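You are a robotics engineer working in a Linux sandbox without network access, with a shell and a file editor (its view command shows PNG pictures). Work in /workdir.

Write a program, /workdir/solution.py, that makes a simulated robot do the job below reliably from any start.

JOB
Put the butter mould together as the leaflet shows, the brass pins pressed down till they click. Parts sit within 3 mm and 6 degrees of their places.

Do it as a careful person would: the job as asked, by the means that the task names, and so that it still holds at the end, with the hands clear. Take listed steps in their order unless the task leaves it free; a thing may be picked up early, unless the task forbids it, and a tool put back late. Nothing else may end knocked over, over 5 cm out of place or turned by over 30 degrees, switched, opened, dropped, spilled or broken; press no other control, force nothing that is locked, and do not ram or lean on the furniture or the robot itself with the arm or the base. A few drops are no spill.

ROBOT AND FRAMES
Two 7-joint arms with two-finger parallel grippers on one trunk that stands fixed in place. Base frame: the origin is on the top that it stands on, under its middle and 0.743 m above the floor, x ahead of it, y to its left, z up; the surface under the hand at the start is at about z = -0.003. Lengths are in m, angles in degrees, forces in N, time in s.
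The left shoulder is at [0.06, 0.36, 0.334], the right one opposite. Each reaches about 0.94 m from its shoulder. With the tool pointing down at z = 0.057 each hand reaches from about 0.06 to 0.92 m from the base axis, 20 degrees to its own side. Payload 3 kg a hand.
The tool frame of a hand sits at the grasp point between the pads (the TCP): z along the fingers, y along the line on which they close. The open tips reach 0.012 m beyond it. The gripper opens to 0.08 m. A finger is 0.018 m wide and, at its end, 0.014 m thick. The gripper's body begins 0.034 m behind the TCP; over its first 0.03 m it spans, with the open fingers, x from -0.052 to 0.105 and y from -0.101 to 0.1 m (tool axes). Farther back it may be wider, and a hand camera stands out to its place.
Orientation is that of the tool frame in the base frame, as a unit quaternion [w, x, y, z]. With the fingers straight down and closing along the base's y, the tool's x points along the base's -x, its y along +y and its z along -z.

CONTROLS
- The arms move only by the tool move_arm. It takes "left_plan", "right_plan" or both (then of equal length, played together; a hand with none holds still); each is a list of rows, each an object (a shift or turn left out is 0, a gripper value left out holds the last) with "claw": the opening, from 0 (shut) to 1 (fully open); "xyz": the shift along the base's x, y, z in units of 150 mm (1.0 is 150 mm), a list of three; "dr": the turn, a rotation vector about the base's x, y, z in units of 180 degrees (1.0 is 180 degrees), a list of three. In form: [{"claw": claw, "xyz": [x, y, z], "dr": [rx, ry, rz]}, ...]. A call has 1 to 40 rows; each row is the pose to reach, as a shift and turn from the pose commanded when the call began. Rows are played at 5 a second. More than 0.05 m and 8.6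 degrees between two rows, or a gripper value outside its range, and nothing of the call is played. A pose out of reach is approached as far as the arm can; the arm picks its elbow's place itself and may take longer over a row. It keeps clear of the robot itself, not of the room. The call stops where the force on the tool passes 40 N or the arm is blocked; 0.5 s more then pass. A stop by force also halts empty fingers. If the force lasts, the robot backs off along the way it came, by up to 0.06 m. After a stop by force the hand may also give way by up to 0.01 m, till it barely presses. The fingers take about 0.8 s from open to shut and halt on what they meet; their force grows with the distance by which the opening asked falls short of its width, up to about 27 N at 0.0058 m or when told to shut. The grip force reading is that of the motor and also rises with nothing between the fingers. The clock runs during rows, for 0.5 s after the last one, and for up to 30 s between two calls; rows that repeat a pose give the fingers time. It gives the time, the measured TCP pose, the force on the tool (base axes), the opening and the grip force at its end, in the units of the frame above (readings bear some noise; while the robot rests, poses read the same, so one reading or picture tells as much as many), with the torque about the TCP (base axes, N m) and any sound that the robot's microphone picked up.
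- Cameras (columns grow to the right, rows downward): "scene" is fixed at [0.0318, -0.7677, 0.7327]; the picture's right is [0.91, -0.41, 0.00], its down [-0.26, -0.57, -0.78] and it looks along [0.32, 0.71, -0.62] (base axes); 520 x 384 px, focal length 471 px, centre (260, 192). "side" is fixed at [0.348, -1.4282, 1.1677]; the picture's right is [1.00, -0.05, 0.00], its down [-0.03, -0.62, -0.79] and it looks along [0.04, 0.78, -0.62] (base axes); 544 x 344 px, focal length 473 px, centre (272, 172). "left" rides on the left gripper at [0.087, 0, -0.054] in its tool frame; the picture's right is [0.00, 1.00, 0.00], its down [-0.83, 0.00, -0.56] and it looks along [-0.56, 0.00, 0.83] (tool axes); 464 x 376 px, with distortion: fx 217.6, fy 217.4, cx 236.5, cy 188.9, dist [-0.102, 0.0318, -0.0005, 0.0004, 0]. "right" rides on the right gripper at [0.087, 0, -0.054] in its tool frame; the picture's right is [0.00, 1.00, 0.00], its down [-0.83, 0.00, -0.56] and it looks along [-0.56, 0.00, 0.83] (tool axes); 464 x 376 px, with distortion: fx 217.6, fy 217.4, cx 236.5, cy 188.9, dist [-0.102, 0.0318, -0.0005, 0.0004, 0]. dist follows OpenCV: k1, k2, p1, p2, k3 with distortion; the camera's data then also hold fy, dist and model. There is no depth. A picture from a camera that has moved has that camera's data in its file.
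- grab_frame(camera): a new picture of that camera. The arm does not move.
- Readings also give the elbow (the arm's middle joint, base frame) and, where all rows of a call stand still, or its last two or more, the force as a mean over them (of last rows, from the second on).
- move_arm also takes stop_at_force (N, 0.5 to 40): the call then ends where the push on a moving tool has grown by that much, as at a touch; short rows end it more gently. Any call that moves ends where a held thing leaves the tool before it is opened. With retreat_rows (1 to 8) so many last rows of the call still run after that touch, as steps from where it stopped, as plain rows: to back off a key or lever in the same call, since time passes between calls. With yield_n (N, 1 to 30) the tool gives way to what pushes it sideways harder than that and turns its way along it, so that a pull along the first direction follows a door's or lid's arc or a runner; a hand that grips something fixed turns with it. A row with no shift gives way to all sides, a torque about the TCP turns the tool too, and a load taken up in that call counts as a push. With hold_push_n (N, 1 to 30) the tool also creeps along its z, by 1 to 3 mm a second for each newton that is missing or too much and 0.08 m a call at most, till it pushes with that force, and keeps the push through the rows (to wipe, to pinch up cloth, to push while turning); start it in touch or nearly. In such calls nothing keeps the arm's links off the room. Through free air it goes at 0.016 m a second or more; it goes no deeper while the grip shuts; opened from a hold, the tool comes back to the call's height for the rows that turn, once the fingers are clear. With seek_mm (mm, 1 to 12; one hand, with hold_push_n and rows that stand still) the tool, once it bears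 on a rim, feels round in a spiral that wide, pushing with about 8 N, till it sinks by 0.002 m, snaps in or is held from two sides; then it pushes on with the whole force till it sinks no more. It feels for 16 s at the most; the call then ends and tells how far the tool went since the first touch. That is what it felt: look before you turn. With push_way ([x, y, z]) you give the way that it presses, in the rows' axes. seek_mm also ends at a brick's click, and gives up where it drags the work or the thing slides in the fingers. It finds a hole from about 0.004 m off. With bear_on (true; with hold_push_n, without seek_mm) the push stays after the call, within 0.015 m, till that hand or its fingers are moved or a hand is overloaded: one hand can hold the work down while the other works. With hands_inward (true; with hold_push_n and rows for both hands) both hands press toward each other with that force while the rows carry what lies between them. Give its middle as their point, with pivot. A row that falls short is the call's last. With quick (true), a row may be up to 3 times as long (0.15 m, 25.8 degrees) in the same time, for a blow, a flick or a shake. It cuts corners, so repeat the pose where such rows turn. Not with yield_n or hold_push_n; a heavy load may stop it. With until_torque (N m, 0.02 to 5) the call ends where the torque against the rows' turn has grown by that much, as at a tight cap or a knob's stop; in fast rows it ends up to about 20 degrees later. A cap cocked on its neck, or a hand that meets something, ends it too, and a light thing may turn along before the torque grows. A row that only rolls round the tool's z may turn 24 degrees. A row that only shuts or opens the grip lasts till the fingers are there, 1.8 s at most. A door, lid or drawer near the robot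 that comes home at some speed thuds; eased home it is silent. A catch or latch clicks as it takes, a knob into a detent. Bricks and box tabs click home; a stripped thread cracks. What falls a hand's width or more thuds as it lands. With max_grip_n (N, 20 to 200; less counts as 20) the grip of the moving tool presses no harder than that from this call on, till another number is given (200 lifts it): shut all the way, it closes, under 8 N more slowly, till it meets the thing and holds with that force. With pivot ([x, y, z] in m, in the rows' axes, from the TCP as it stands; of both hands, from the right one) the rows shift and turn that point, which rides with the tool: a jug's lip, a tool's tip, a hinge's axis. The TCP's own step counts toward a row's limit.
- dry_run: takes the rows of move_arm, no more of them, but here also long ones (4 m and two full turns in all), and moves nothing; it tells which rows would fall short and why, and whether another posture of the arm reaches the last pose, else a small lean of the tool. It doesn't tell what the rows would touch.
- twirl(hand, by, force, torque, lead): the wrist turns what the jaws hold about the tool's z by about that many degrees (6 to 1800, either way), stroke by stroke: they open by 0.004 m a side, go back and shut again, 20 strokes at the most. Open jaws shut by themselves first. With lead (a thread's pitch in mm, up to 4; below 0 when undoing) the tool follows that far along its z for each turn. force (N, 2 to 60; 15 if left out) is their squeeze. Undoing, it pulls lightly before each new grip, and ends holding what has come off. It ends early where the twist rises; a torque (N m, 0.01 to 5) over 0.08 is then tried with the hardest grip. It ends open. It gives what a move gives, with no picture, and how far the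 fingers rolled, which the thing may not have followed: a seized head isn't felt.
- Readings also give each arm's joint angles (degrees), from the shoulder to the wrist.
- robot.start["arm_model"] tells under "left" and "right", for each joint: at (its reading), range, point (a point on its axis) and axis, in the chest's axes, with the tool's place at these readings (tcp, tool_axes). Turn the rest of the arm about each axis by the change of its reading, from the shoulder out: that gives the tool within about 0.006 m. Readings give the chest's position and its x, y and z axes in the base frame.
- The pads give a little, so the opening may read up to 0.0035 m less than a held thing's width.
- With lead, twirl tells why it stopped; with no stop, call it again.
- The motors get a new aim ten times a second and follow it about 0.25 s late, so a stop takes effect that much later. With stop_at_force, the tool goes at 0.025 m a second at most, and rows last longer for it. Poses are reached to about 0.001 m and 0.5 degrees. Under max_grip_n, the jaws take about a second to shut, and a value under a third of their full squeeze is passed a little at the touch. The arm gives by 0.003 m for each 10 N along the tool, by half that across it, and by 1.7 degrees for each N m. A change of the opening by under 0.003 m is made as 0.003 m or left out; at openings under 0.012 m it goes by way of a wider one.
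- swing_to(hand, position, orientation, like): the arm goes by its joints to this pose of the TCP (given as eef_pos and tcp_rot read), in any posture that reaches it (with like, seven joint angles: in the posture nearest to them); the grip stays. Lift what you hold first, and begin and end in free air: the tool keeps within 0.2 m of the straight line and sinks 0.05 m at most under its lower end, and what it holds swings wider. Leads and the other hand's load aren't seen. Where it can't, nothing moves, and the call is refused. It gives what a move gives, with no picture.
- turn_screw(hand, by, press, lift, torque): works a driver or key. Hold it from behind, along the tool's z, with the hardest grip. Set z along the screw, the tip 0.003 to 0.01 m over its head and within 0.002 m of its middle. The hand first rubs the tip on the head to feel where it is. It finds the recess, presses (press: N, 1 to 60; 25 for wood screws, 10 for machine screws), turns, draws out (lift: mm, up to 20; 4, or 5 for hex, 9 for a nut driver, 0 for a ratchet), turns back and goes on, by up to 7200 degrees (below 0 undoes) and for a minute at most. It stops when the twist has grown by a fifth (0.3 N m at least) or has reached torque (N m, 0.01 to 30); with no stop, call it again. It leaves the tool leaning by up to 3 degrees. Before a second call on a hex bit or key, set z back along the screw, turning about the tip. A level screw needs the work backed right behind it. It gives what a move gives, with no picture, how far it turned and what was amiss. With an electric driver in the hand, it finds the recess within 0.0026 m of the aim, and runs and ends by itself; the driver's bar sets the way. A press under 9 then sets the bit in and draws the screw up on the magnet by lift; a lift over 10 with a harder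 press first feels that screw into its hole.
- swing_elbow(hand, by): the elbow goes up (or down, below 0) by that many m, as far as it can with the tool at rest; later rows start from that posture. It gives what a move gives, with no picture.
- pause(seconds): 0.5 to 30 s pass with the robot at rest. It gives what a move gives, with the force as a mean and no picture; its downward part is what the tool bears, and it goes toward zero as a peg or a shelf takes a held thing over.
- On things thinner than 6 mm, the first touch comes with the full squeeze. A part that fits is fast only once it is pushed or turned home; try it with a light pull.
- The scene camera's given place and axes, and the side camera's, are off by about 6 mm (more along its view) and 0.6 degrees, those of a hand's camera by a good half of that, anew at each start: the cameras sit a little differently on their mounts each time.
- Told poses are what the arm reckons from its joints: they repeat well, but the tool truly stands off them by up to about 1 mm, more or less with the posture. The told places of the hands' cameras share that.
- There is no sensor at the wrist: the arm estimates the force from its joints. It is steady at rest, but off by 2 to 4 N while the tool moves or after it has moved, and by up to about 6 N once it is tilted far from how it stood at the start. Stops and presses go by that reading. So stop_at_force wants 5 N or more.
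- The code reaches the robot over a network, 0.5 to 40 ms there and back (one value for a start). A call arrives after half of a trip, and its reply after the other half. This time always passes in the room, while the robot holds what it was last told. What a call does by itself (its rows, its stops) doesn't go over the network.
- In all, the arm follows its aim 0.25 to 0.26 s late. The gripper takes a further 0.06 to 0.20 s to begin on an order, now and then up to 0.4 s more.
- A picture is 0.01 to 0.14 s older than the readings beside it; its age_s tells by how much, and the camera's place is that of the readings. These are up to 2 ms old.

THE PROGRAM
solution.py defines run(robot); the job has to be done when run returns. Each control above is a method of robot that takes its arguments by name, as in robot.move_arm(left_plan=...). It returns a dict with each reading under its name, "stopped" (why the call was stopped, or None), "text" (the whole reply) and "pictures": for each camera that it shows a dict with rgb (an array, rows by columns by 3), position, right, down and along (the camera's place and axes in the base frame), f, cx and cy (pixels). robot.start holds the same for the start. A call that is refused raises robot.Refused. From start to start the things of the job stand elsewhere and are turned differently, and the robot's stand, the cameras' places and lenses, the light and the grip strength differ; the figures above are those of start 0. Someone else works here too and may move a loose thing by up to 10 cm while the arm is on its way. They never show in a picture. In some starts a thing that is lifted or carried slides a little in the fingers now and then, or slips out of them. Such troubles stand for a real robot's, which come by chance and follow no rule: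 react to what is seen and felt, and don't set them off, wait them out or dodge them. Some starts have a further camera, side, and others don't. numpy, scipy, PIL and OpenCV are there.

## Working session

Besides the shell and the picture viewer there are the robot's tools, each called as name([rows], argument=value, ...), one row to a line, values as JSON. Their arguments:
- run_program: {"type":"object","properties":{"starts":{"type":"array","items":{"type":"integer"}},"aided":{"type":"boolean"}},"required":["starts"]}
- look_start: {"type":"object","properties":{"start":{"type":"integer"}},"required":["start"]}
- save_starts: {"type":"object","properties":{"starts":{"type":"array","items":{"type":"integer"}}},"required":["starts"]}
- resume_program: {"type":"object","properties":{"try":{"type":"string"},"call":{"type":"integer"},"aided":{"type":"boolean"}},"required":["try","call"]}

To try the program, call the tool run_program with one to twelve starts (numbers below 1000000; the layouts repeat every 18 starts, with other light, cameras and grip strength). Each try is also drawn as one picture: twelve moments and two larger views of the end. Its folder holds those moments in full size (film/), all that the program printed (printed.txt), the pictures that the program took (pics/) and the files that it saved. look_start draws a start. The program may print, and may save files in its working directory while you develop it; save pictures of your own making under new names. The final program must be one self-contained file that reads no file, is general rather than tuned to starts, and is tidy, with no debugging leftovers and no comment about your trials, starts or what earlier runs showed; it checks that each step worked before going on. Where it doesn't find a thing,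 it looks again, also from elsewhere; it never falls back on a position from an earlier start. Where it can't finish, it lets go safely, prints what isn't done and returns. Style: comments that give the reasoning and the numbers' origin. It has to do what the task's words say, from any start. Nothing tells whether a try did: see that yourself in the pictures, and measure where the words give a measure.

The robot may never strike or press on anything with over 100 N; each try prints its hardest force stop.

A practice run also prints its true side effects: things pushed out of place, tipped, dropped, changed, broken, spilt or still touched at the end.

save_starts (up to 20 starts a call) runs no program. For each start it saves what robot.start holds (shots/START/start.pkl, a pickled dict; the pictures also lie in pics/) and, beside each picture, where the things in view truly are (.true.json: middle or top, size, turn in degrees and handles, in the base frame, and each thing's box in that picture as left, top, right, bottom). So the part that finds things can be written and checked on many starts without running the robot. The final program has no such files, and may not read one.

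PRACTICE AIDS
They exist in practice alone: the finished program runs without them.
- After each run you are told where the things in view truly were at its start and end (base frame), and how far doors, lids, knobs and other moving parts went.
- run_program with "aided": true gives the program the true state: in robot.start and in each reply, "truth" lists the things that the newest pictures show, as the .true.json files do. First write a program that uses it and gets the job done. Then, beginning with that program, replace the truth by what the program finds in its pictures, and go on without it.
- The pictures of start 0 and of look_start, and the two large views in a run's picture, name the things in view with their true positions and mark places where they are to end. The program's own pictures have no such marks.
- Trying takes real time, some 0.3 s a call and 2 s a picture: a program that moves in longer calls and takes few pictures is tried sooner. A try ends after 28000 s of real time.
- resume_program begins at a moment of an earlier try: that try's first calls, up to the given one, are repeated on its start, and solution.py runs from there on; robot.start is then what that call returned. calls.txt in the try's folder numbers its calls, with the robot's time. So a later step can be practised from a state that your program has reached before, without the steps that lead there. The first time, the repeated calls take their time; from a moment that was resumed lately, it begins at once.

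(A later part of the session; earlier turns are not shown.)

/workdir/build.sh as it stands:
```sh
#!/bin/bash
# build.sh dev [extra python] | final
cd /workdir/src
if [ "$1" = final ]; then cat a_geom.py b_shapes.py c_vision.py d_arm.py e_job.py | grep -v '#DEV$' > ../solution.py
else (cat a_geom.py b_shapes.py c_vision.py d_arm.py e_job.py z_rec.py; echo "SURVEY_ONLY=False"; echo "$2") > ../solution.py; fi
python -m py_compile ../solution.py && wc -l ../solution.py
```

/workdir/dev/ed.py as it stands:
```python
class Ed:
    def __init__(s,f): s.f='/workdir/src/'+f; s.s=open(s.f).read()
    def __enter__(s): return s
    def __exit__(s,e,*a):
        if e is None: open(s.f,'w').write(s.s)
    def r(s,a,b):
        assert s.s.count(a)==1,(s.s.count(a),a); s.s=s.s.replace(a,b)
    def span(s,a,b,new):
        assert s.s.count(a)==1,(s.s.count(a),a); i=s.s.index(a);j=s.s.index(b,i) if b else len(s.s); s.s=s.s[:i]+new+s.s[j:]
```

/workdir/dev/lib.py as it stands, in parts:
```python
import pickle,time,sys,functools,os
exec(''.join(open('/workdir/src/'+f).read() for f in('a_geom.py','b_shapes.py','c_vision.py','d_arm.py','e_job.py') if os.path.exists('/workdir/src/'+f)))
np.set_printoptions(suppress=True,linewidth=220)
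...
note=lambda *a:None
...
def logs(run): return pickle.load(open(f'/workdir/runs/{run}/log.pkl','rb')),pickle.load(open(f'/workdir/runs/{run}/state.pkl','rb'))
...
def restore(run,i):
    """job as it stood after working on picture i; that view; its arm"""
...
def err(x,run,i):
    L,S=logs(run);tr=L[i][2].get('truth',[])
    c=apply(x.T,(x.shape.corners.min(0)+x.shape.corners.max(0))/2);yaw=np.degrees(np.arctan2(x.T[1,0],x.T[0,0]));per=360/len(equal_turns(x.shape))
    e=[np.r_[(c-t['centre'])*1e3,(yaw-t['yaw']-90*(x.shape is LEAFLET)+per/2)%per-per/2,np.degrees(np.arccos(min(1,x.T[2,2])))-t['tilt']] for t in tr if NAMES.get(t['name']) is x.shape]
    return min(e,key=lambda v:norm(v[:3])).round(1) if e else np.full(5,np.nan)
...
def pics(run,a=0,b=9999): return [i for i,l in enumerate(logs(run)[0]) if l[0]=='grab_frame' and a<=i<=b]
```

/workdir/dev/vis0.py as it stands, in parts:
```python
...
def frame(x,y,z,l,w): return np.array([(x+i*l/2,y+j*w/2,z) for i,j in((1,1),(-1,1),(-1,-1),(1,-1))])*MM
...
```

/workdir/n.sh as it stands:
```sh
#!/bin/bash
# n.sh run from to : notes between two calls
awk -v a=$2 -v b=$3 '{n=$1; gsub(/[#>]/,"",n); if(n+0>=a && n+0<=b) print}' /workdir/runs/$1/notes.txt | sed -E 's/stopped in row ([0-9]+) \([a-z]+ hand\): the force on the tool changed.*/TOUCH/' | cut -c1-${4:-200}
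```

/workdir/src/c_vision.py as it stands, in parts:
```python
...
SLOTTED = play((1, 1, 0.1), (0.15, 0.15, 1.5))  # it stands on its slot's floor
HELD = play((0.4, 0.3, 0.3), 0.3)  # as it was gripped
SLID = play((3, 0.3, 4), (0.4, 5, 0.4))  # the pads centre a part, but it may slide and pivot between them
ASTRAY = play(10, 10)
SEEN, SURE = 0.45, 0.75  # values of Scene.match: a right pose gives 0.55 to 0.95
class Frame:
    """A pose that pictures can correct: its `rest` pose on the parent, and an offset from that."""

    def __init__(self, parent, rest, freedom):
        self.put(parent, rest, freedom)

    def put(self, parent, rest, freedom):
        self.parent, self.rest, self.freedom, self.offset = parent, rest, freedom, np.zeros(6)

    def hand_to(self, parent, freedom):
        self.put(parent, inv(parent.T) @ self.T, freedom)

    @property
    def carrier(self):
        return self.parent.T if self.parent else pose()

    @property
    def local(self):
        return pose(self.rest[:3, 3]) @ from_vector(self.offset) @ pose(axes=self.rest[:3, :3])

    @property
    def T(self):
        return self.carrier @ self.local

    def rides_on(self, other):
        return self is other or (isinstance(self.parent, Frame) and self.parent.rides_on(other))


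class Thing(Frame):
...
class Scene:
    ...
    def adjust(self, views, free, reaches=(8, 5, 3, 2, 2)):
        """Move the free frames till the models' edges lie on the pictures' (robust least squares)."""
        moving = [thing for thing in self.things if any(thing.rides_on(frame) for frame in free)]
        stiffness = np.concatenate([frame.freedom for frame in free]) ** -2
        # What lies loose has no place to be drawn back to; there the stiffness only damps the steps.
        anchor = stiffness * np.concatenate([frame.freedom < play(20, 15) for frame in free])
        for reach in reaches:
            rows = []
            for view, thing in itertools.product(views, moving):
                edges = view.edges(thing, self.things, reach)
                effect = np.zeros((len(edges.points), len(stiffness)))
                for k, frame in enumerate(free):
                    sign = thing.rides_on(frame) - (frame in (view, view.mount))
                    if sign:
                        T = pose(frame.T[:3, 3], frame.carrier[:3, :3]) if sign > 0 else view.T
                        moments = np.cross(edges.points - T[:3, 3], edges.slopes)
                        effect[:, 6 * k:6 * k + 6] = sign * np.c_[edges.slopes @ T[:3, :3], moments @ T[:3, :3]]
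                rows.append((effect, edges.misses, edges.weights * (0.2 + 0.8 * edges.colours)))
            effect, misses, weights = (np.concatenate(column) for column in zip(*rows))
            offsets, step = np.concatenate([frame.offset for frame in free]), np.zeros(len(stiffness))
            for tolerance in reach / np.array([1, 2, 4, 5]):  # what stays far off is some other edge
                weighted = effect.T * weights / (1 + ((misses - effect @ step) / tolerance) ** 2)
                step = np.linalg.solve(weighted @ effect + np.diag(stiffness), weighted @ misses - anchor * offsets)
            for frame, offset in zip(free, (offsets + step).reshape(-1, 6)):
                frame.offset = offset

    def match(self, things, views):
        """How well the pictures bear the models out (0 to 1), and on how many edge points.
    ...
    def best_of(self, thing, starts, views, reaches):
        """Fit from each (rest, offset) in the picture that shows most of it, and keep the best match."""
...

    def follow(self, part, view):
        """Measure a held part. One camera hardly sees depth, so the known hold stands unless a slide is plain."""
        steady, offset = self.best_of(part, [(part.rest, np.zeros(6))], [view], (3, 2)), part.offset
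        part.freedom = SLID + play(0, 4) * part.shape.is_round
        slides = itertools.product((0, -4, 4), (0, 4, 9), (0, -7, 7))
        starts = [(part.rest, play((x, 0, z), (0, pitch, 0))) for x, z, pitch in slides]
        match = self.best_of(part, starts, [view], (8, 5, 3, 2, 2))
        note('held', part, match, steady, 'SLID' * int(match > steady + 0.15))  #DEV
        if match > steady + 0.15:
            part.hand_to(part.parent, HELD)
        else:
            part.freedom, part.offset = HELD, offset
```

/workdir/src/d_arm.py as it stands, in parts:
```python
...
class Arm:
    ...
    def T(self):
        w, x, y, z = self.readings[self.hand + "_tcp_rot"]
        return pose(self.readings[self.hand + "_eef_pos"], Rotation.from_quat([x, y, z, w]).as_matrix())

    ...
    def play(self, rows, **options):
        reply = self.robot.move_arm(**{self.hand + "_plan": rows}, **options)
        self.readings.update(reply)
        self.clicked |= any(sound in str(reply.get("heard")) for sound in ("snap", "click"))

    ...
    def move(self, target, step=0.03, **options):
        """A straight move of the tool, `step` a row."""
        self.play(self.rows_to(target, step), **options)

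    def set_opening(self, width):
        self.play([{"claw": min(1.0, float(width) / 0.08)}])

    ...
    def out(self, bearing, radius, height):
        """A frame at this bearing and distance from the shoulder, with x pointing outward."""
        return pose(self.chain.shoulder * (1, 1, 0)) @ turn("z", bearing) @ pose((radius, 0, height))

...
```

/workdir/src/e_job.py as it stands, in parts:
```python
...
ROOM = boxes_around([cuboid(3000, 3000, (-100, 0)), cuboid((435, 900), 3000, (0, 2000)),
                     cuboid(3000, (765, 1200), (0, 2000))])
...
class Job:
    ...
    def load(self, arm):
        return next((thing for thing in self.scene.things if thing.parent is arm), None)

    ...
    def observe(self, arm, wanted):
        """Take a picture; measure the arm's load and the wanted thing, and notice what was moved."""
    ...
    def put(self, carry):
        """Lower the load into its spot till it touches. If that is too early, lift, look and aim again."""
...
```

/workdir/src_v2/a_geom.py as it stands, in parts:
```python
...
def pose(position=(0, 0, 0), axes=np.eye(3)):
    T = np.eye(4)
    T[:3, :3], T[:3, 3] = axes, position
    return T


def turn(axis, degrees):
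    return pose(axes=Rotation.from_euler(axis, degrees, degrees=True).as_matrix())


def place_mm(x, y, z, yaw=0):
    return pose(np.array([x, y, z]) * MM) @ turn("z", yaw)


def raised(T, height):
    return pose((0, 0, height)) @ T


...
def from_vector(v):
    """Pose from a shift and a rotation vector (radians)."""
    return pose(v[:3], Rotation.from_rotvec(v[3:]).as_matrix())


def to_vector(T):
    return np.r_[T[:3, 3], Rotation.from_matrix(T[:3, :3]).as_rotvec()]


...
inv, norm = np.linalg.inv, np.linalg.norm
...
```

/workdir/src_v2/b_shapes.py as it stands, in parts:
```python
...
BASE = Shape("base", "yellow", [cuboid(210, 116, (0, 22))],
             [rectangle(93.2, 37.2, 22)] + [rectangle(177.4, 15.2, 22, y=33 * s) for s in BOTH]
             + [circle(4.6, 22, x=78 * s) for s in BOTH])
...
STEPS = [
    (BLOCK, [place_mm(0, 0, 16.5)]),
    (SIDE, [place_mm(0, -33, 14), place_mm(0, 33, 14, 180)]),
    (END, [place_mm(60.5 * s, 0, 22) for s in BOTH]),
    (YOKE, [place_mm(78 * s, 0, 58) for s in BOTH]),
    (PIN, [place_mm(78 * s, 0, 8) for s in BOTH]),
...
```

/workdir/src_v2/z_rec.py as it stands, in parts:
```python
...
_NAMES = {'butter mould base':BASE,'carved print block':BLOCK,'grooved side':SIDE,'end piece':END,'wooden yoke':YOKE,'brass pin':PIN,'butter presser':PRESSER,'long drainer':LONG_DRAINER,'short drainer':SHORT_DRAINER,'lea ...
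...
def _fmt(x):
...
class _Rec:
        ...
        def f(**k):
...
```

```bash
cd /workdir && cat > src/x_resume.py <<'EOF'
def resumed(robot, run, i):
    """a Job as it stood after picture i of an earlier run"""
    L=_pk.load(open(f'/workdir/runs/{run}/log.pkl','rb'));st=_pk.load(open(f'/workdir/runs/{run}/state.pkl','rb'))[i]
    robot.start={**L[0][2],**robot.start}
    j=Job(robot);sc=j.scene;sc.table.rest,sc.table.offset=st['table'];j.room=ROOM;by={s.name:s for s in _NAMES.values()}
    for a in j.arms:a.mount.offset=st['mounts'][a.hand]
    sc.things=[Thing(by[t[0]],None,t[2],t[4]) for t in st['things']]
    for th,t in zip(sc.things,st['things']):
        th.parent=sc.table if t[1]=='table' else getattr(j,t[1]) if isinstance(t[1],str) else sc.things[t[1]];th.offset=t[3]
        if t[5]:j.seated.append(th)
        if th.shape is BASE:j.base=th
    return j
EOF
cat > src/x_wig.py <<'EOF'
def _run(robot):
    j=resumed(robot,'015_start15',123);a=j.left;p=j.load(a);b=j.base;seat=STEPS[1][1][1];g=inv(p.rest)
    def wig(r,yaw,depth,n=24):
        k=np.arange(1,n+1);f=np.minimum(np.minimum(k/6,1),(n-k)/4)
        return [{'xyz':(np.array([r*f[i]*np.cos(k[i]*.9),r*f[i]*np.sin(k[i]*.9),-depth*k[i]/n])/150).tolist(),'dr':[0,0,float(yaw*f[i]*np.sin(k[i]*.55)/180)]} for i in range(n)]
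    for how in ('wig','hold','seek','open'):
      for dx,dy,dyaw in ((1.6,0,0),(0,1.6,0),(0,-.8,.8)):
        j.observe(a,b);B=b.T
        over=lambda h:raised(B@place_mm(dx,dy,0)@seat@turn('z',dyaw)@inv(p.local),h)
        a.move(over(.02),.01);a.move(over(-.0025),.002,stop_at_force=8);s0=(a.T-over(0))[2,3]*1e3;e0=to_vector(inv(B@seat)@p.T)*_U;f=a.force
        if s0>2:
            if how=='wig':a.play(wig(1.5,.8,s0+3),stop_at_force=25)
            if how=='hold':a.play(wig(1.5,.8,0),hold_push_n=8,push_way=[0,0,-1])
            if how=='seek':a.play([{'xyz':[0,0,0]}]*3,hold_push_n=12,seek_mm=3,push_way=[0,0,-1])
        s1=(a.T-over(0))[2,3]*1e3;f1=a.force;tx=str(a.readings['stopped'])[:150]
        a.set_opening(.03);p.put(b,seat,play((1,.3,3),(.3,3,.3)));a.move(raised(a.T,.03),.01);v=j.observe(a,b);j.scene.adjust([v],[b,p])
        print(how,_fmt(e0[[0,1,5]].round(1)),'short %.1f -> %.1f'%(s0,s1),_fmt(f1),'base',_fmt((to_vector(inv(B)@b.T)*_U)[[0,1,5]].round(1)),_fmt(p),tx if how=='seek' else '')
        p.offset[[1,3,5]]=0
        a.move(p.T@g,.005);a.set_opening(0);p.hand_to(a,HELD);p.rest[1]=inv(g)[1];p.rest[:3,:3]=Rotation.from_matrix(p.rest[:3,:3]).as_matrix();a.move(raised(a.T,.03),.005)
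EOF
./build.sh dev "$(cat src/x_resume.py src/x_wig.py)"; sed -n 120,126p runs/015_start15/calls.txt | cut -c1-100
```

```text
1643 ../solution.py
120 161.8 s dry_run
121 163.9 s move_arm
122 165.0 s pause
123 165.0 s grab_frame
124 166.0 s dry_run
125 166.8 s move_arm
126 170.9 s move_arm
```

resume_program(try="015_start15", call=125, aided=true)

```text
start 15: the program ran to its end; ended at 385 s after 137 calls; force stops 0; side effects: bm side is still touched; picture: runs/016_start15/film.png
truly, at the start (base frame, m): butter mould base middle [0.396, -0.242, 0.007], turned -172.0 degrees; carved print block middle [0.317, -0.398, 0.007], turned -90.0 degrees; grooved side middle [0.356, -0.025, 0.036], turned -12.0 degrees; end piece middle [0.399, 0.155, 0.04], turned -125.0 degrees; wooden yoke middle [0.173, -0.658, 0.014], turned 179.0 degrees; grooved side middle [0.341, -0.09, 0.036], turned -12.0 degrees; end piece middle [0.366, 0.109, 0.04], turned -125.0 degrees; wooden yoke middle [0.268, -0.518, 0.014], turned -11.0 degrees; butter presser middle [0.393, -0.529, 0.036], turned -180.0 degrees; brass pin middle [0.472, 0.103, 0.055], turned -125.0 degrees; brass pin middle [0.44, 0.057, 0.055], turned -125.0 degrees; leaflet middle [0.621, -0.299, 0.129], turned -99.0 degrees; long drainer middle [0.349, -0.057, 0.006], turned -102.0 degrees; short drainer middle [0.415, 0.109, 0.011], turned -125.0 degrees
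truly, at the end (base frame, m): butter mould base middle [0.4, -0.244, 0.007], turned -168.0 degrees; carved print block middle [0.4, -0.245, 0.023], turned 12.0 degrees; grooved side middle [0.393, -0.212, 0.073], turned -168.0 degrees; end piece middle [0.399, 0.155, 0.04], turned -125.0 degrees; wooden yoke middle [0.173, -0.658, 0.014], turned 179.0 degrees; grooved side middle [0.407, -0.277, 0.042], turned 12.0 degrees; end piece middle [0.366, 0.109, 0.04], turned -125.0 degrees; wooden yoke middle [0.268, -0.518, 0.014], turned -11.0 degrees; butter presser middle [0.393, -0.529, 0.036], turned -180.0 degrees; brass pin middle [0.472, 0.103, 0.055], turned -125.0 degrees; brass pin middle [0.44, 0.057, 0.055], turned -125.0 degrees; long drainer middle [0.349, -0.057, 0.006], turned -102.0 degrees; leaflet middle [0.621, -0.299, 0.129], turned -99.0 degrees; short drainer middle [0.415, 0.109, 0.011], turned -125.0 degrees
wig [-2 -0.2 0.1] short 6.3 -> 3.5 [-0.9 -0.1 10.6] base [0.1 -0.3 0.1] <grooved off[0.1 -0.1 0.7 0.1 -0.8 -0.5] err[-3 -0.8 -3.5 -0.1 3]> 
wig [-0.1 -0.2 0.3] short -0.1 -> -0.1 [0.8 -1.1 3.6] base [0.2 0.2 0.1] <grooved off[-2.5 -0 -2.8 0 2.1 -0.2] err[-1.8 -0.6 -3.1 -0.7 0]> 
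wig [-0.7 0.5 0.8] short 8.5 -> 4.1 [-1.8 2.2 14.1] base [0.8 -2.2 0.9] <grooved off[-0.7 -0.2 1.1 0.2 -0.7 -0.2] err[-1.9 -1 -3 0.2 3]> 
hold [-1.5 0.5 0.1] short 5.5 -> 2.8 [0 1.3 6.3] base [0.3 -0.6 0.1] <grooved off[0.6 -0.2 0.6 0.2 -0.8 -0.4] err[-3.5 -1.4 -3.6 -0.8 3]> 
hold [-0.3 -1.6 0.1] short -1.2 -> -1.2 [0.6 0.4 2.2] base [0.3 1.4 0.1] <grooved off[0.1 0.2 -0.3 -0.2 0.2 -0] err[-0.9 -0.5 -0.3 -0.3 0]> 
hold [-0.3 1.2 0.6] short 6.4 -> -0.4 [-0.5 0.8 7.7] base [0.4 -1.9 1.1] <grooved off[-2 -0.1 -3 0.1 2.3 -0.4] err[-1.7 -1.1 -3.2 -0.5 0]> 
seek [-1.5 0.5 -0] short 3.1 -> 2.7 [-0.7 5.2 8.1] base [1.8 0.3 -0.5] <grooved off[1.1 -0.1 0.5 0.1 -0.6 -0.5] err[-4.1 -1 -3.4 -0 3]> None
seek [-0.7 -1.7 -0.2] short -0.7 -> -0.7 [1 0.8 3.5] base [0.4 0.8 -0.3] <grooved off[-1.8 0.1 -2.8 -0.2 2.1 -0.2] err[-1.1 -0.7 -2.7 0.1 0]> None
seek [-0.5 1 1.1] short -0.8 -> -0.8 [-0.8 1.5 1.8] base [0 -0.9 0.7] <grooved off[-2.8 -0.1 -2.8 0 1.6 0] err[-2.9 -1.1 -2.7 0 0]> None
open [-1.2 0.3 0.2] short 3.2 -> 3.2 [1.1 0.1 -1.2] base [-0.3 -0.2 0] <grooved off[-0.1 -0.1 0.5 0.2 -0.8 -0.2] err[-3.5 -1 -3.4 -0.2 3]> 
open [0.1 -1.4 0.2] short -0.9 -> -0.9 [1.5 -1 -0.1] base [0.2 0.8 0.3] <grooved off[-2.3 0.1 -3.2 -0.1 2.3 -0.2] err[-1.2 -0.8 -3.2 0.1 0]> 
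open [-0.5 1 0.7] short -0.8 -> -0.8 [-0.5 1 1.7] base [-0 -0.9 0.4] <grooved off[-2.2 -0 -2.5 0 1.5 0.1] err[-1.6 -1 -2.5 -0.2 0]> 
cpu 21 calls 138 pics 24
```

```bash
cd /workdir/dev && grep -E "SETBACK" ../runs/015_start9/notes.txt ../runs/015_start13/notes.txt ../runs/015_start23/notes.txt ../runs/015_start3/notes.txt ../runs/015_start14/notes.txt | sed 's/..\/runs\/015_start//;s/\/notes.txt//;s/SETBACK the//' | cut -c1-50 | paste - - - ; cat show.py
```

```text
9:451>  base is not where it was	9:618>  base is not where it was	9:660>  base is not where it was
9:738>  base is not where it was	9:816>  base is not where it was	9:913>  base is not where it was
9:928>  base is not where it was	9:1042>  base is not where it was	9:1102>  base is not where it was
9:1126>  base is not where it was	13:85>  grooved side slipped out of the fingers	13:144>  print block does not sit in its place
23:414>  print block does not sit in its place	23:445>  right arm missed the print block	23:460>  right arm missed the print block
23:475>  right arm missed the print block	23:490>  right arm missed the print block	23:509>  base is not where it was
23:532>  right arm missed the print block	3:142>  grooved side does not sit in its place	3:277>  grooved side does not sit in its place
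3:296>  right arm missed the grooved side	3:310>  right arm missed the grooved side	3:324>  right arm missed the grooved side
3:340>  left arm missed the grooved side	3:354>  left arm missed the grooved side	3:369>  right arm missed the grooved side
14:144>  left arm did not get through	14:409>  left arm did not get through	14:410>  right arm did not get through
14:412>  right arm did not get through	14:412>  right arm did not get through	14:414>  right arm did not get through
14:416>  right arm did not get through	14:418>  right arm did not get through	14:420>  right arm did not get through
import pickle,cv2,numpy as np,sys
# show.py out cols scale run:call,call ...
ims=[]
for a in sys.argv[4:]:
    r,_,c=a.partition(':');L=pickle.load(open(f'/workdir/runs/{r}/log.pkl','rb'))
    sel=None
    if c:
        sel=[]
        for x in c.split(','):
            lo,_,hi=x.partition('-');sel+=range(int(lo),int(hi or lo)+1)
    for i,(n,k,o) in enumerate(L):
        if n=='grab_frame' and (sel is None or i in sel):
            im=o['pictures'][k['camera']]['rgb'][:,:,::-1].copy();s=float(sys.argv[3]);im=cv2.resize(im,(int(464*s),int(376*s)),interpolation=cv2.INTER_AREA if s<1 else cv2.INTER_CUBIC)
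            cv2.putText(im,f'{r} #{i} {k["camera"][0]}',(3,14),0,.45,(0,0,255),1);ims.append(im)
c=int(sys.argv[2]);ims+=[ims[0]*0]*(-len(ims)%c)
cv2.imwrite(f'/workdir/dev/{sys.argv[1]}.png',np.vstack([np.hstack(ims[i:i+c]) for i in range(0,len(ims),c)]))
```

```bash
cd /workdir/dev && python show.py a 3 .9 015_start10:155 015_start9:451 015_start2:108 015_start23:414 015_start3:142 015_start15:439; cd ..; ./n.sh 015_start14 143 144 250;  ./n.sh 015_start14 408 412 250; ./n.sh 015_start3 122 142 130 | grep -v "#"; ./n.sh 015_start13 83 85 150
```

```text
  #143 move l 194.70 [251.8 -316.6 182.5] [64 37 13 88 -10 57 -122] [1.7 0.6 -1.9] 14.00   
  #144 move l 195.50 [247.1 -323.8 183.1] [64 38 13 86 -10 57 -123] [0.9 1.4 -0.1] 14.00  left hand out of reach, approached as far as the arm can: row 1 (row 1: the arm would meet the other arm; short by 0.015 m and 1.0 degrees) 
144> SETBACK the left arm did not get through
  #408 move l 569.50 [176.7 -275.8 221.6] [74 23 5 105 5 51 -87] [0.6 0.3 0.7] 35.00  left hand out of reach, approached as far as the arm can: row 1 (row 1: the arm would meet the other arm; short by 0.006 m and 3.0 degrees) 
  #409 move l 570.20 [176.7 -275.7 221.5] [74 23 5 105 5 51 -87] [0.7 0.3 0.7] 35.00  left hand out of reach, approached as far as the arm can: row 1 (row 1: the arm would meet the other arm; short by 0.01 m and 4.0 degrees) 
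409> SETBACK the left arm did not get through
  #410 swin r 571.20 [-356.5 -718.8 449.9] [-124 -2 -15 104 -1 79 0] [-1.1 -0.6 -2.1] 33.00 stopped (left hand): the arm was blocked (arm near the other arm); the commanded pose is now the measured one stops so far: 1 | stopped (left hand): the arm w
410> SETBACK the right arm did not get through
411> REFUSED swing_to it found no way there; nothing moved
  #412 move r 572.30 [-344.9 -728.9 450.1] [-122 -3 -15 104 -1 79 0] [-0.8 0.9 -1.5] 33.00 stopped in row 3 (left hand): the arm was blocked (arm near the other arm); the commanded pose is now the measured one stops so far: 2 | stopped in row 3 (left
412> SETBACK the right arm did not get through
412> SETBACK the right arm did not get through
412> plan left <brass off[0 0 0 0 0 0] err[-0.1 -0 -4.4 -0.3 1]> 1.03 [-0 0 -0.102 0.192 -0.192 1.562] seat [-0.078 0 0.008]
125> held <grooved off[0.6 0.2 1.6 0.2 1.3 -0] err[-0.3 0.4 0.4 -0.2 0]> 0.82 0.82 
125> track <base off[0.8 -1.4 -0.1 -0.2 -0 2.6] err[-0.1 0 2.2 0.1 0]> 0.54 311
128> short -0.75 <grooved off[0.1 0.2 0.1 0.3 0.1 -0] err[0.2 -0.5 1.5 -0.1 0]>
132> track <base off[1.3 -1.6 -0.4 -0.1 0.2 2.6] err[0.4 -0.3 2 0.1 0]> 0.70 504
132> seat <grooved off[0.6 0.4 -0 -0 -0 0.1] err[0.5 -0.6 2.1 0.1 0]> 0.81 182
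142> seat <grooved off[0.5 0.5 -0 -0 -0 0.1] err[0.7 -0.3 2.3 0.1 0]> 0.85 352
142> SETBACK the grooved side does not sit in its place
  #83 move r 112.10 [453.5 274 53.4] [58 57 0 72 -0 51 -102] [-0.7 -2 0.5] 13.90   
  #84 move r 114.00 [453.2 273.5 83.2] [59 53 -1 74 1 53 -103] [-0.2 -0.4 -0.6] 13.90   
  #85 move r 116.00 [452.8 273.6 172.7] [58 46 -0 74 0 61 -102] [-0.7 -1.5 0.2] 0.00 stopped in row 7 (right hand): the held thing left the tool; the 
85> SETBACK the grooved side slipped out of the fingers
```

View /workdir/dev/a.png

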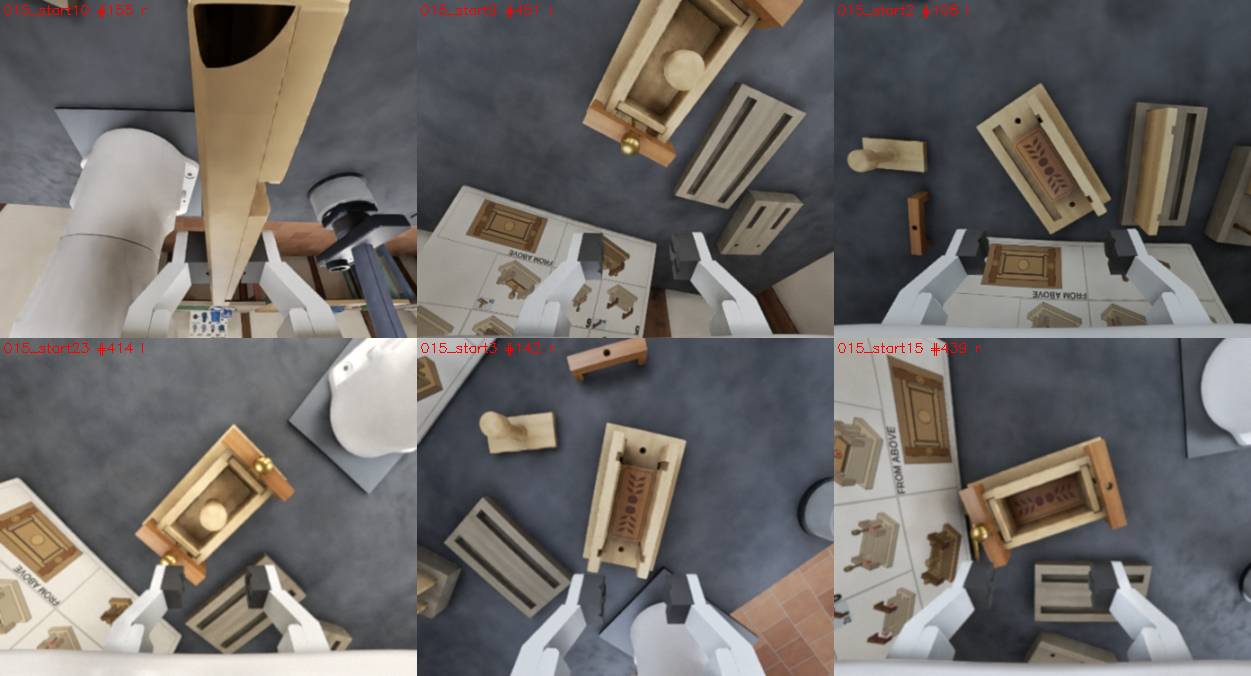

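```bash
cd /workdir/dev && cat > e9.py <<'EOF'
from lib import *
import glob,collections
R=collections.defaultdict(list)
ends={'015_start9':400,'015_start13':144,'015_start2':108,'015_start3':142,'015_start14':999,'015_start15':439,'015_start23':414,'013_start11':999,'013_start8':999,'013_start25':999,'013_start17':999}
for run,end in ends.items():
    for i in pics(run,40,end):
        if i not in logs(run)[1]:continue
        j,v,a=restore(run,i)
        if j.load(a) or not j.seated or norm(v.T[:3,3]-j.base.middle)>.36 or j.scene.match([j.base],[v])[1]<60:continue
        for p in j.seated:p.offset=np.zeros(6);p.freedom=SLOTTED
        j.scene.adjust([v],[j.base],(5,3,2));j.scene.adjust([v],[j.base]+j.seated,(2,2))
        for p in j.seated:
            m,c=j.scene.match([p],[v]);e=err(p,run,i)
            if c>20:R[p.shape.name,bool(abs(e[4])>5 or norm(e[:2])>3.5)].append((m*(c+5)/c,c,run,i))
for k in sorted(R):
    m=np.array([r[0] for r in R[k]]);print(k,len(m),np.percentile(m,[0,2,10,50,90,100]).round(2),min(R[k])[1:])
EOF
python e9.py; grep -h "> held" ../runs/015*/notes.txt | awk '{n=NF; if($n=="SLID")n--; d=$(n-1)-$n; if(d>0.065) print}' | cut -c1-120; python g5.py 015_start14 2>&1 | cut -c1-220 | head -20
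```

```text
('brass pin', False) 31 [0.42 0.44 0.48 0.66 0.79 0.85] (23, '015_start23', 409)
('end piece', False) 128 [0.3  0.46 0.62 0.83 0.94 0.96] (21, '015_start15', 362)
('grooved side', False) 180 [0.35 0.45 0.7  0.85 0.91 0.96] (87, '015_start3', 132)
('grooved side', True) 108 [0.08 0.12 0.15 0.23 0.82 0.9 ] (77, '013_start8', 220)
('presser', False) 12 [0.58 0.59 0.65 0.77 0.82 0.86] (113, '015_start9', 385)
('print block', False) 184 [0.39 0.52 0.61 0.85 0.96 1.  ] (69, '015_start15', 328)
('print block', True) 1 [0.63 0.63 0.63 0.63 0.63 0.63] (68, '013_start17', 381)
('yoke', False) 92 [0.46 0.53 0.76 0.89 0.96 0.98] (100, '015_start23', 414)
('yoke', True) 3 [0.19 0.2  0.23 0.4  0.43 0.44] (77, '013_start17', 386)
123> held <grooved off[-1.8 -0.1 0.3 -0.1 -2.2 -0.1] err[-0.2 0.3 0.6 -0.3 2]> 0.61 0.50 
67> held <print off[0.3 0.2 0.7 0 0.5 -0.2] err[-0.3 0 0.6 -0.3 0]> 0.88 0.80 
393> held <brass off[-1 0.4 -1.4 -0.6 -0.6 -1.5] err[-0.2 -0.4 1 1.2 0]> 0.74 0.66 
438> held <brass off[0.4 0.4 -5.4 -0 -1.2 0.3] err[0.3 0.8 1.6 -0.5 0]> 0.55 0.44 
442> held <brass off[-0.4 0.2 -2.9 -0.2 0.5 -0.6] err[-0.7 -2.2 -0.3 0.4 0]> 0.57 0.43 
129> held <grooved off[2.3 0 0.3 0 2.2 -0.2] err[-0.9 -0.9 -1.1 0.4 2]> 0.72 0.58 
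135> held <grooved off[2.2 -0.1 0.5 -0 2.3 -0.2] err[-1 -0.6 -0.9 -0.3 2]> 0.71 0.52 SLID
159> held <grooved off[-1.7 0 -0.1 0.1 -1.9 0.1] err[-0.4 -1 -1 -0.5 2]> 0.75 0.59 SLID
464> held <brass off[0.8 0 6 0.1 5.4 0.7] err[20.4 -9.4 -9 11.2 33]> 0.27 0.14 
90> held <grooved off[0.1 -0 -0.1 0 0.3 -0] err[0.5 0.1 -0.9 -0.5 0]> 0.76 0.67 
182> held <end off[0.5 -0.2 1.9 -0.1 -0 -0] err[0.2 0.3 -0.6 0.6 0]> 0.72 0.57 
186> held <end off[0.5 -0.2 1.6 -0.1 0.3 -0] err[-0.5 0.1 -0.4 -0.4 0]> 0.66 0.56 
242> held <yoke off[-0.6 0.1 5 0.1 -0.5 -0] err[-0.3 1.1 -1.5 0.4 0]> 0.85 0.22 SLID
306> held <brass off[-2.9 0 0.9 -0.5 -1 -0.1] err[-2.4 0.3 -1.6 -0.3 0]> 0.57 0.47 
310> held <brass off[2.4 -0 4.3 -1.1 7.1 0.4] err[-4.6 0.9 -5.4 -0.9 0]> 0.48 0.40 
181> held <grooved off[-1.5 -0 -0.1 0 -1.4 -0.1] err[0.1 -0.8 0.6 0.1 1]> 0.69 0.57 
193> held <grooved off[1.1 -0.1 -1 -0.1 1.3 -0.1] err[-0.2 -0.7 1.9 0.3 1]> 0.70 0.56 
199> held <grooved off[6.2 0.2 0.8 0.4 3.9 -0.4] err[1.9 -3.3 -0.7 0.6 2]> 0.58 0.49 
205> held <grooved off[1.1 -0 -0.3 -0 1.4 -0.1] err[0.7 -0.8 0.5 0.5 1]> 0.59 0.51 
211> held <grooved off[0.3 0 -1.1 0.1 0.6 -0.1] err[0.5 -0.7 1.6 0.5 1]> 0.67 0.60 
65> held <print off[-0.4 0.3 4.7 0.1 -0.1 0.1] err[-0.2 0.4 0.5 0 0]> 0.74 0.11 SLID
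244> held <yoke off[-1.9 0.1 3.6 0.1 1.8 -0] err[-0.4 -1.2 -1.3 0.2 0]> 0.77 0.55 SLID
248> held <yoke off[-1.8 -0 1.5 -0.1 -0.3 0.1] err[0.3 -0.2 -0.7 0.2 1]> 0.86 0.77 
015_start14 132 swin l [  41    8    4  134   -1   38 -128] > [  48   45   37   83  -29   62 -113] oth (11, 16, 1) feet (107, 9, 1) own (360, 7, 4) None
015_start14 144 move l [  64   37   13   88  -10   57 -123] > [  76   39    0   84    0   57 -128] oth (-14, 7, 4) feet (107, 9, 1) own (362, 7, 4) out of reach, approached as far as the arm can: row 1 (row 1: the arm wo
015_start14 145 move l [  64   38   13   86  -10   57 -123] > [  75   36   -1   86    0   58 -128] oth (-8, 7, 4) feet (120, 15, 1) own (363, 7, 4) out of reach, approached as far as the arm can: row 1 (row 1: the arm wo
015_start14 404 swin l [ 72  25   5 110  17  40 -78] > [ 79  21   0 102   0  57 -94] oth (-17, 16, 1) feet (117, 9, 1) own (365, 7, 4) None
015_start14 408 move l [ 74  22   5 106   6  50 -87] > [ 70  22  10 104  -1  53 -88] oth (-6, 16, 1) feet (106, 9, 1) own (365, 7, 4) out of reach, approached as far as the arm can: row 1 (row 1: the arm would
015_start14 411 swin r [-124   -2  -15  104   -1   79    0] > [-120   -2    0  104    0   78    0] oth (530, 18, 16) feet (493, 18, 0) own (365, 7, 4) None
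015_start14 413 swin r [-123   -3  -15  104   -1   79    0] > [-130  -18    0  106    0   92    0] oth (469, 18, 7) feet (504, 18, 0) own (347, 18, 4) None
015_start14 415 swin r [-122   -3  -15  104   -1   79    0] > [-120  -18    0  106    0   92    0] oth (468, 18, 8) feet (511, 18, 0) own (347, 18, 4) None
015_start14 417 swin r [-122   -3  -15  104   -1   79    0] > [-130  -22    0   75    0  127    0] oth (440, 18, 8) feet (609, 12, 0) own (295, 18, 4) None
015_start14 419 swin r [-122   -3  -15  104   -1   79    0] > [-120  -22    0   75    0  127    0] oth (435, 18, 8) feet (614, 12, 0) own (295, 18, 4) None
```

```bash
cd /workdir; ./n.sh 015_start14 376 377 150 | grep plan;  ./n.sh 015_start14 396 406 120; ./n.sh 015_start14 420 446 130 | grep -v track; grep -l SLID runs/015*/notes.txt | while read f; do echo $f; grep -E "> plan|SLID" $f | grep -B1 SLID | grep -v "^--" | sed -E 's/err\[[^]]*\]//' | cut -c1-130; done
```

```text
376> plan left <brass off[-0.1 0.2 -0 -0 -0 -0] err[0.1 -0.3 0.4 -0.3 0]> 0.96 [-0 0 -0.102 0.256 -0.148 2.082] seat [-0.078 0 0.008]
397> held <brass off[-1.2 0.3 -0.7 -0.5 -0.2 -1.7] err[-0.8 -0.9 0.7 1.3 0]> 0.70 0.65 
397> track <base off[-4.6 3.6 -0 -0.1 0 0.2] err[0.5 0.1 0.8 -0.3 0]> 0.87 524
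  #399 move l 553.10 [181 -273.3 202.2] [74 23 3 109 18 44 -79] [0.1 -0.6 -1] 19.00   
  #400 move l 561.80 [180.4 -273.3 115] [73 31 5 110 19 34 -81] [1.1 -0.8 -1.8] 19.00 TOUCH
400> short 4.57 <brass off[-0.6 0.2 -0.4 -0 0.3 -0] err[-0.1 -0.2 0.2 -0 1]>
  #401 move l 562.70 [179.7 -273.1 115.3] [73 31 5 110 19 34 -81] [0.7 -0.5 0] 35.00   
  #402 move l 564.60 [179.5 -272.9 175] [72 25 5 110 17 40 -78] [1.2 0.3 -1.3] 35.00   
  #403 swin r 565.90 [-360.8 -713.4 449.9] [-125 -2 -15 104 -1 79 0] [0.3 0 -3.3] 33.00   OFF [-140 -2 -0 104 -0 78 -0]
404> REFUSED swing_to it found no way there; nothing moved
  #405 move l 566.90 [178.1 -274.5 189.8] [73 24 5 109 13 43 -82] [2 -0.2 0.4] 35.00   
  #406 move l 567.80 [175.5 -276.2 204.8] [74 23 5 107 9 46 -84] [1.8 -0.2 -0.6] 35.00   
  #420 move r 581.90 [-344.8 -728.2 450.3] [-122 -3 -15 104 -1 79 0] [-1.2 0.3 -2.2] 33.00 stopped in row 1 (left hand): the arm w
420> SETBACK the right arm did not get through
420> plan left <brass off[0 0 0 0 0 0] err[-0.1 -0 -4.4 -0.3 1]> 1.03 [-0 0 -0.102 0.192 -0.192 1.562] seat [-0.078 0 0.008]
  #421 swin r 584.60 [-360.5 -713.8 450] [-123 -2 -17 104 -1 79 0] [0.2 -0.8 -1.9] 33.00  stops so far: 6 OFF [-140 -2 -0 104 -0 7
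  #422 swin l 586.30 [179.6 -273.9 230.9] [85 18 -7 113 16 38 -47] [1.4 -0.7 -0.4] 35.00  stops so far: 6 
  #423 move l 587.00 [179.6 -273.9 230.6] [85 18 -7 113 16 38 -47] [1.8 0.2 0.4] 35.00  stops so far: 6 
425> aim <brass off[0.4 -1.2 0 0 0 0] err[-0.2 -1.1 -4 -0.3 1]> 0.66 28
  #427 move l 590.10 [180.6 -275.2 161.6] [83 25 -4 114 19 31 -50] [1.4 -0.2 0.5] 35.00  stops so far: 6 
429> aim <brass off[0.3 -2.2 0 0.1 0 -0] err[-0.6 -2 -4 -0.3 1]> 0.53 39
  #431 move l 592.60 [180.4 -276 141] [84 28 -5 114 22 29 -52] [2.7 -0.9 -0.3] 35.00  stops so far: 6 
  #432 move l 594.30 [178.1 -276.2 111.7] [83 31 -4 113 23 26 -53] [1.9 0.4 0.6] 35.00  stops so far: 6 
  #433 move l 595.70 [178.2 -276.1 111.6] [83 31 -4 114 22 26 -53] [1.5 -0.8 0.1] 20.00  stops so far: 6 
  #434 move l 597.60 [178.9 -275.7 141.5] [84 27 -5 114 21 29 -51] [1.4 -0.7 -0.4] 20.00  stops so far: 6 
  #435 move l 599.50 [178.3 -275.5 231.3] [84 18 -6 113 16 38 -46] [0.5 -1 -0.1] 20.00  stops so far: 6 
  #436 swin l 600.30 [179.5 -274 231.3] [84 18 -6 113 16 38 -46] [0.9 -0.5 -0.6] 20.00  stops so far: 6 
438> held <brass off[0.4 0.4 -5.4 -0 -1.2 0.3] err[0.3 0.8 1.6 -0.5 0]> 0.55 0.44 
  #440 move l 603.40 [180 -274.4 202.7] [85 21 -7 114 18 35 -49] [0.6 -0.6 0.3] 20.00  stops so far: 6 
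442> held <brass off[-0.4 0.2 -2.9 -0.2 0.5 -0.6] err[-0.7 -2.2 -0.3 0.4 0]> 0.57 0.43 
  #444 move l 606.50 [178.5 -273.3 201.8] [85 21 -7 114 18 35 -49] [0.5 -1.2 -0.3] 20.00  stops so far: 6 
  #445 move l 615.30 [179.6 -274.2 111.9] [82 31 -3 114 22 26 -52] [1.5 0.3 -1.1] 20.00 TOUCH
445> short 1.46 <brass off[-0.1 0.2 -0 0.1 0 -0] err[-1 -0.9 -3.7 0.7 1]>
  #446 move l 616.50 [179.6 -274.3 111.9] [82 31 -3 114 22 26 -52] [1.8 0.1 0.8] 36.00  stops so far: 6 
runs/015_start15/notes.txt
102> plan left <grooved off[-0.1 0.1 -0 0 -0 -0] > 0.00 [-0 0 -0.052 0 0 0] seat [0 0.033 0.014]
135> held <grooved off[2.2 -0.1 0.5 -0 2.3 -0.2] > 0.71 0.52 SLID
159> held <grooved off[-1.7 0 -0.1 0.1 -1.9 0.1] > 0.75 0.59 SLID
runs/015_start23/notes.txt
224> plan right <yoke off[3.9 1.7 -0.1 -0 -0 -4.4] > 0.00 [-0 0 -0.034 -0 0 -1.571] seat [-0.078 0 0.058]
242> held <yoke off[-0.6 0.1 5 0.1 -0.5 -0] > 0.85 0.22 SLID
runs/015_start9/notes.txt
45> plan left <print off[2.3 2.9 0.3 -0 0 33.6] > 0.00 [-0 0 -0.02 0 0 0] seat [0 0 0.017]
65> held <print off[-0.4 0.3 4.7 0.1 -0.1 0.1] > 0.74 0.11 SLID
225> plan right <yoke off[1.4 -2.6 -0.1 -0 0 -1.2] > 4.02 [-0 0 -0.038 -0.546 0.546 1.501] seat [-0.078 0 0.058]
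244> held <yoke off[-1.9 0.1 3.6 0.1 1.8 -0] > 0.77 0.55 SLID
```

```bash
cd /workdir/dev && cat > p5.py <<'EOF'
from ed import Ed
with Ed('c_vision.py') as e:
    e.span('HELD = play(','ASTRAY =','''# A held part, in level axes with y across the pads. These centre it, but it may sink or pivot between them.
HELD = play((0.3, 0.3, 8), 0.3)
PIVOTED = play((0.6, 0.3, 8), (0.5, 5, 0.5))
''')
    e.span('    """A pose that pictures can correct','    def hand_to','''    """A pose that pictures can correct: its `rest` pose on the parent, and an offset from that.

    The offset goes along and about the axes of a hinge; by default the parent's, at the rest position.
    """

    def __init__(self, parent, rest, freedom):
        self.put(parent, rest, freedom)

    def put(self, parent, rest, freedom, hinge=None):
        self.parent, self.rest, self.freedom, self.own_hinge, self.offset = parent, rest, freedom, hinge, np.zeros(6)

''')
    e.r('''    @property
    def local(self):
        return pose(self.rest[:3, 3]) @ from_vector(self.offset) @ pose(axes=self.rest[:3, :3])
''','''    @property
    def hinge(self):
        return pose(self.rest[:3, 3]) if self.own_hinge is None else self.own_hinge

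    @property
    def local(self):
        return self.hinge @ from_vector(self.offset) @ inv(self.hinge) @ self.rest
''')
    e.r('T = pose(frame.T[:3, 3], frame.carrier[:3, :3]) if sign > 0 else view.T','T = frame.carrier @ frame.hinge @ pose(frame.offset[:3]) if sign > 0 else view.T')
    e.span('    def follow(self',None,'''    def follow(self, part, view):
        """Measure a held part. One camera hardly sees depth, so only the moves that the pads allow are fitted."""
        starts = [(part.rest, part.offset + play((0, 0, z), 0)) for z in (0, -4, -8, -13, 4)]
        steady, offset = self.best_of(part, starts, [view], (4, 3, 2)), part.offset
        part.freedom = PIVOTED
        starts = [(part.rest, offset + play(0, (0, pitch, 0))) for pitch in (0, -4, 4, -10, 10)]
        match = self.best_of(part, starts, [view], (6, 4, 3, 2))
        note('held', part, match, steady, offset[2] * 1e3, 'PIVOT' * int(match > steady + 0.08))  #DEV
        if match > steady + 0.08:  # chance gains less
            part.put(part.parent, part.local, HELD, part.hinge)
        else:
            part.freedom, part.offset = HELD, offset


''')
EOF
python p5.py; cat > e10.py <<'EOF'
from lib import *
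import lib,glob,collections
R=collections.defaultdict(list)
ends={'015_start9':400,'015_start13':144,'015_start2':108,'015_start3':142,'015_start14':420,'015_start15':439,'015_start23':414,'013_start11':999,'013_start8':230,'013_start25':250,'013_start17':340,'013_start6':999,'011_start4':999}
for run,end in list(ends.items())[int(sys.argv[1])::2]:
    for i in pics(run,40,end):
        if i not in logs(run)[1]:continue
        j,v,a=restore(run,i);p=j.load(a)
        if not p:continue
        up=a.T[2,:3];x=np.cross((0,1,0),up);x/=norm(x);H=pose(axes=np.c_[x,(0,1,0),np.cross(x,(0,1,0))])
        p.put(a,p.rest,HELD,H);out=[];lib.note=lambda *x:out.append((x[2],x[3],x[4],p.offset[4]*57.3))
        j.scene.follow(p,v);m,s,z,pi=out[0]
        R[p.shape.name].append((z,m-s))
        if abs(z)>1.5 or m-s>.06:print(run,i,p.shape.name,'z %.1f steady %.2f gain %.2f pitch %.1f'%(z,s,m-s,pi),'true tilt',-err(p,run,i)[4]+np.degrees(np.arccos(min(1,p.T[2,2]))).round(1))
print({k:len(v) for k,v in R.items()})
EOF
python e10.py 0 & python e10.py 1; wait
```

```text
015_start13 123 grooved side z -2.3 steady 0.57 gain 0.03 pitch -2.2 true tilt 2.0
015_start13 129 grooved side z -3.2 steady 0.52 gain 0.05 pitch -2.5 true tilt 2.0
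015_start15 129 grooved side z 1.9 steady 0.65 gain 0.07 pitch 2.2 true tilt 2.0
015_start15 228 grooved side z -2.8 steady 0.49 gain 0.01 pitch -1.3 true tilt 179.0
013_start11 348 brass pin z 1.7 steady 0.48 gain -0.01 pitch -2.2 true tilt 1.0
013_start25 129 grooved side z 3.3 steady 0.55 gain -0.01 pitch 1.7 true tilt 1.0
013_start25 133 grooved side z 3.8 steady 0.56 gain -0.05 pitch 1.7 true tilt 0.0
013_start25 161 grooved side z 3.0 steady 0.45 gain -0.02 pitch 1.3 true tilt 3.0
013_start25 165 grooved side z 5.7 steady 0.51 gain 0.05 pitch 2.6 true tilt 1.0
013_start25 225 grooved side z 4.9 steady 0.46 gain 0.09 pitch 2.9 true tilt 3.0
013_start25 229 grooved side z 2.2 steady 0.49 gain -0.03 pitch 1.1 true tilt 1.0
013_start25 236 grooved side z 3.0 steady 0.51 gain -0.03 pitch 1.4 true tilt 1.9999999999999998
013_start25 243 grooved side z 2.1 steady 0.52 gain 0.00 pitch -0.7 true tilt 2.0
013_start6 98 print block z 2.0 steady 0.59 gain 0.08 pitch -1.9 true tilt 2.0
013_start6 102 print block z 2.5 steady 0.90 gain 0.03 pitch -1.9 true tilt 1.0
013_start6 132 print block z 3.0 steady 0.65 gain 0.06 pitch -1.9 true tilt 2.0
013_start6 136 print block z 3.2 steady 0.87 gain 0.03 pitch -1.8 true tilt 0.0
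013_start6 193 grooved side z 1.4 steady 0.57 gain 0.06 pitch 1.2 true tilt 1.0
013_start6 237 end piece z -1.7 steady 0.72 gain 0.00 pitch 3.8 true tilt 0.0
{'print block': 16, 'grooved side': 44, 'end piece': 13, 'yoke': 12, 'brass pin': 10, 'presser': 2}
015_start9 248 yoke z -2.6 steady 0.86 gain 0.00 pitch -0.6 true tilt 1.0
015_start23 182 end piece z -2.1 steady 0.73 gain 0.00 pitch 0.6 true tilt 0.0
015_start23 186 end piece z -1.8 steady 0.67 gain -0.01 pitch 0.5 true tilt 0.0
015_start23 306 brass pin z -0.1 steady 0.44 gain 0.07 pitch 0.2 true tilt 0.0
015_start23 310 brass pin z 0.0 steady 0.46 gain 0.07 pitch -9.7 true tilt 0.0
013_start8 65 print block z -6.8 steady 0.81 gain -0.00 pitch -0.2 true tilt 0.0
013_start8 69 print block z -6.8 steady 0.87 gain 0.00 pitch -0.5 true tilt 0.0
013_start17 93 grooved side z 2.6 steady 0.74 gain -0.02 pitch -0.7 true tilt 0.0
013_start17 97 grooved side z 1.5 steady 0.78 gain 0.02 pitch -0.7 true tilt 1.0
011_start4 240 yoke z -1.7 steady 0.73 gain -0.00 pitch -0.1 true tilt 0.0
011_start4 243 yoke z -1.6 steady 0.84 gain 0.00 pitch -0.1 true tilt 0.0
011_start4 267 yoke z -4.8 steady 0.70 gain -0.02 pitch -0.2 true tilt 0.0
011_start4 270 yoke z -4.6 steady 0.86 gain 0.00 pitch -0.1 true tilt 0.0
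011_start4 296 brass pin z 1.6 steady 0.70 gain -0.01 pitch -0.1 true tilt 1.0
011_start4 299 brass pin z 2.0 steady 0.66 gain -0.00 pitch -0.1 true tilt 1.0
{'print block': 14, 'grooved side': 31, 'end piece': 29, 'yoke': 20, 'brass pin': 16, 'presser': 6}
```

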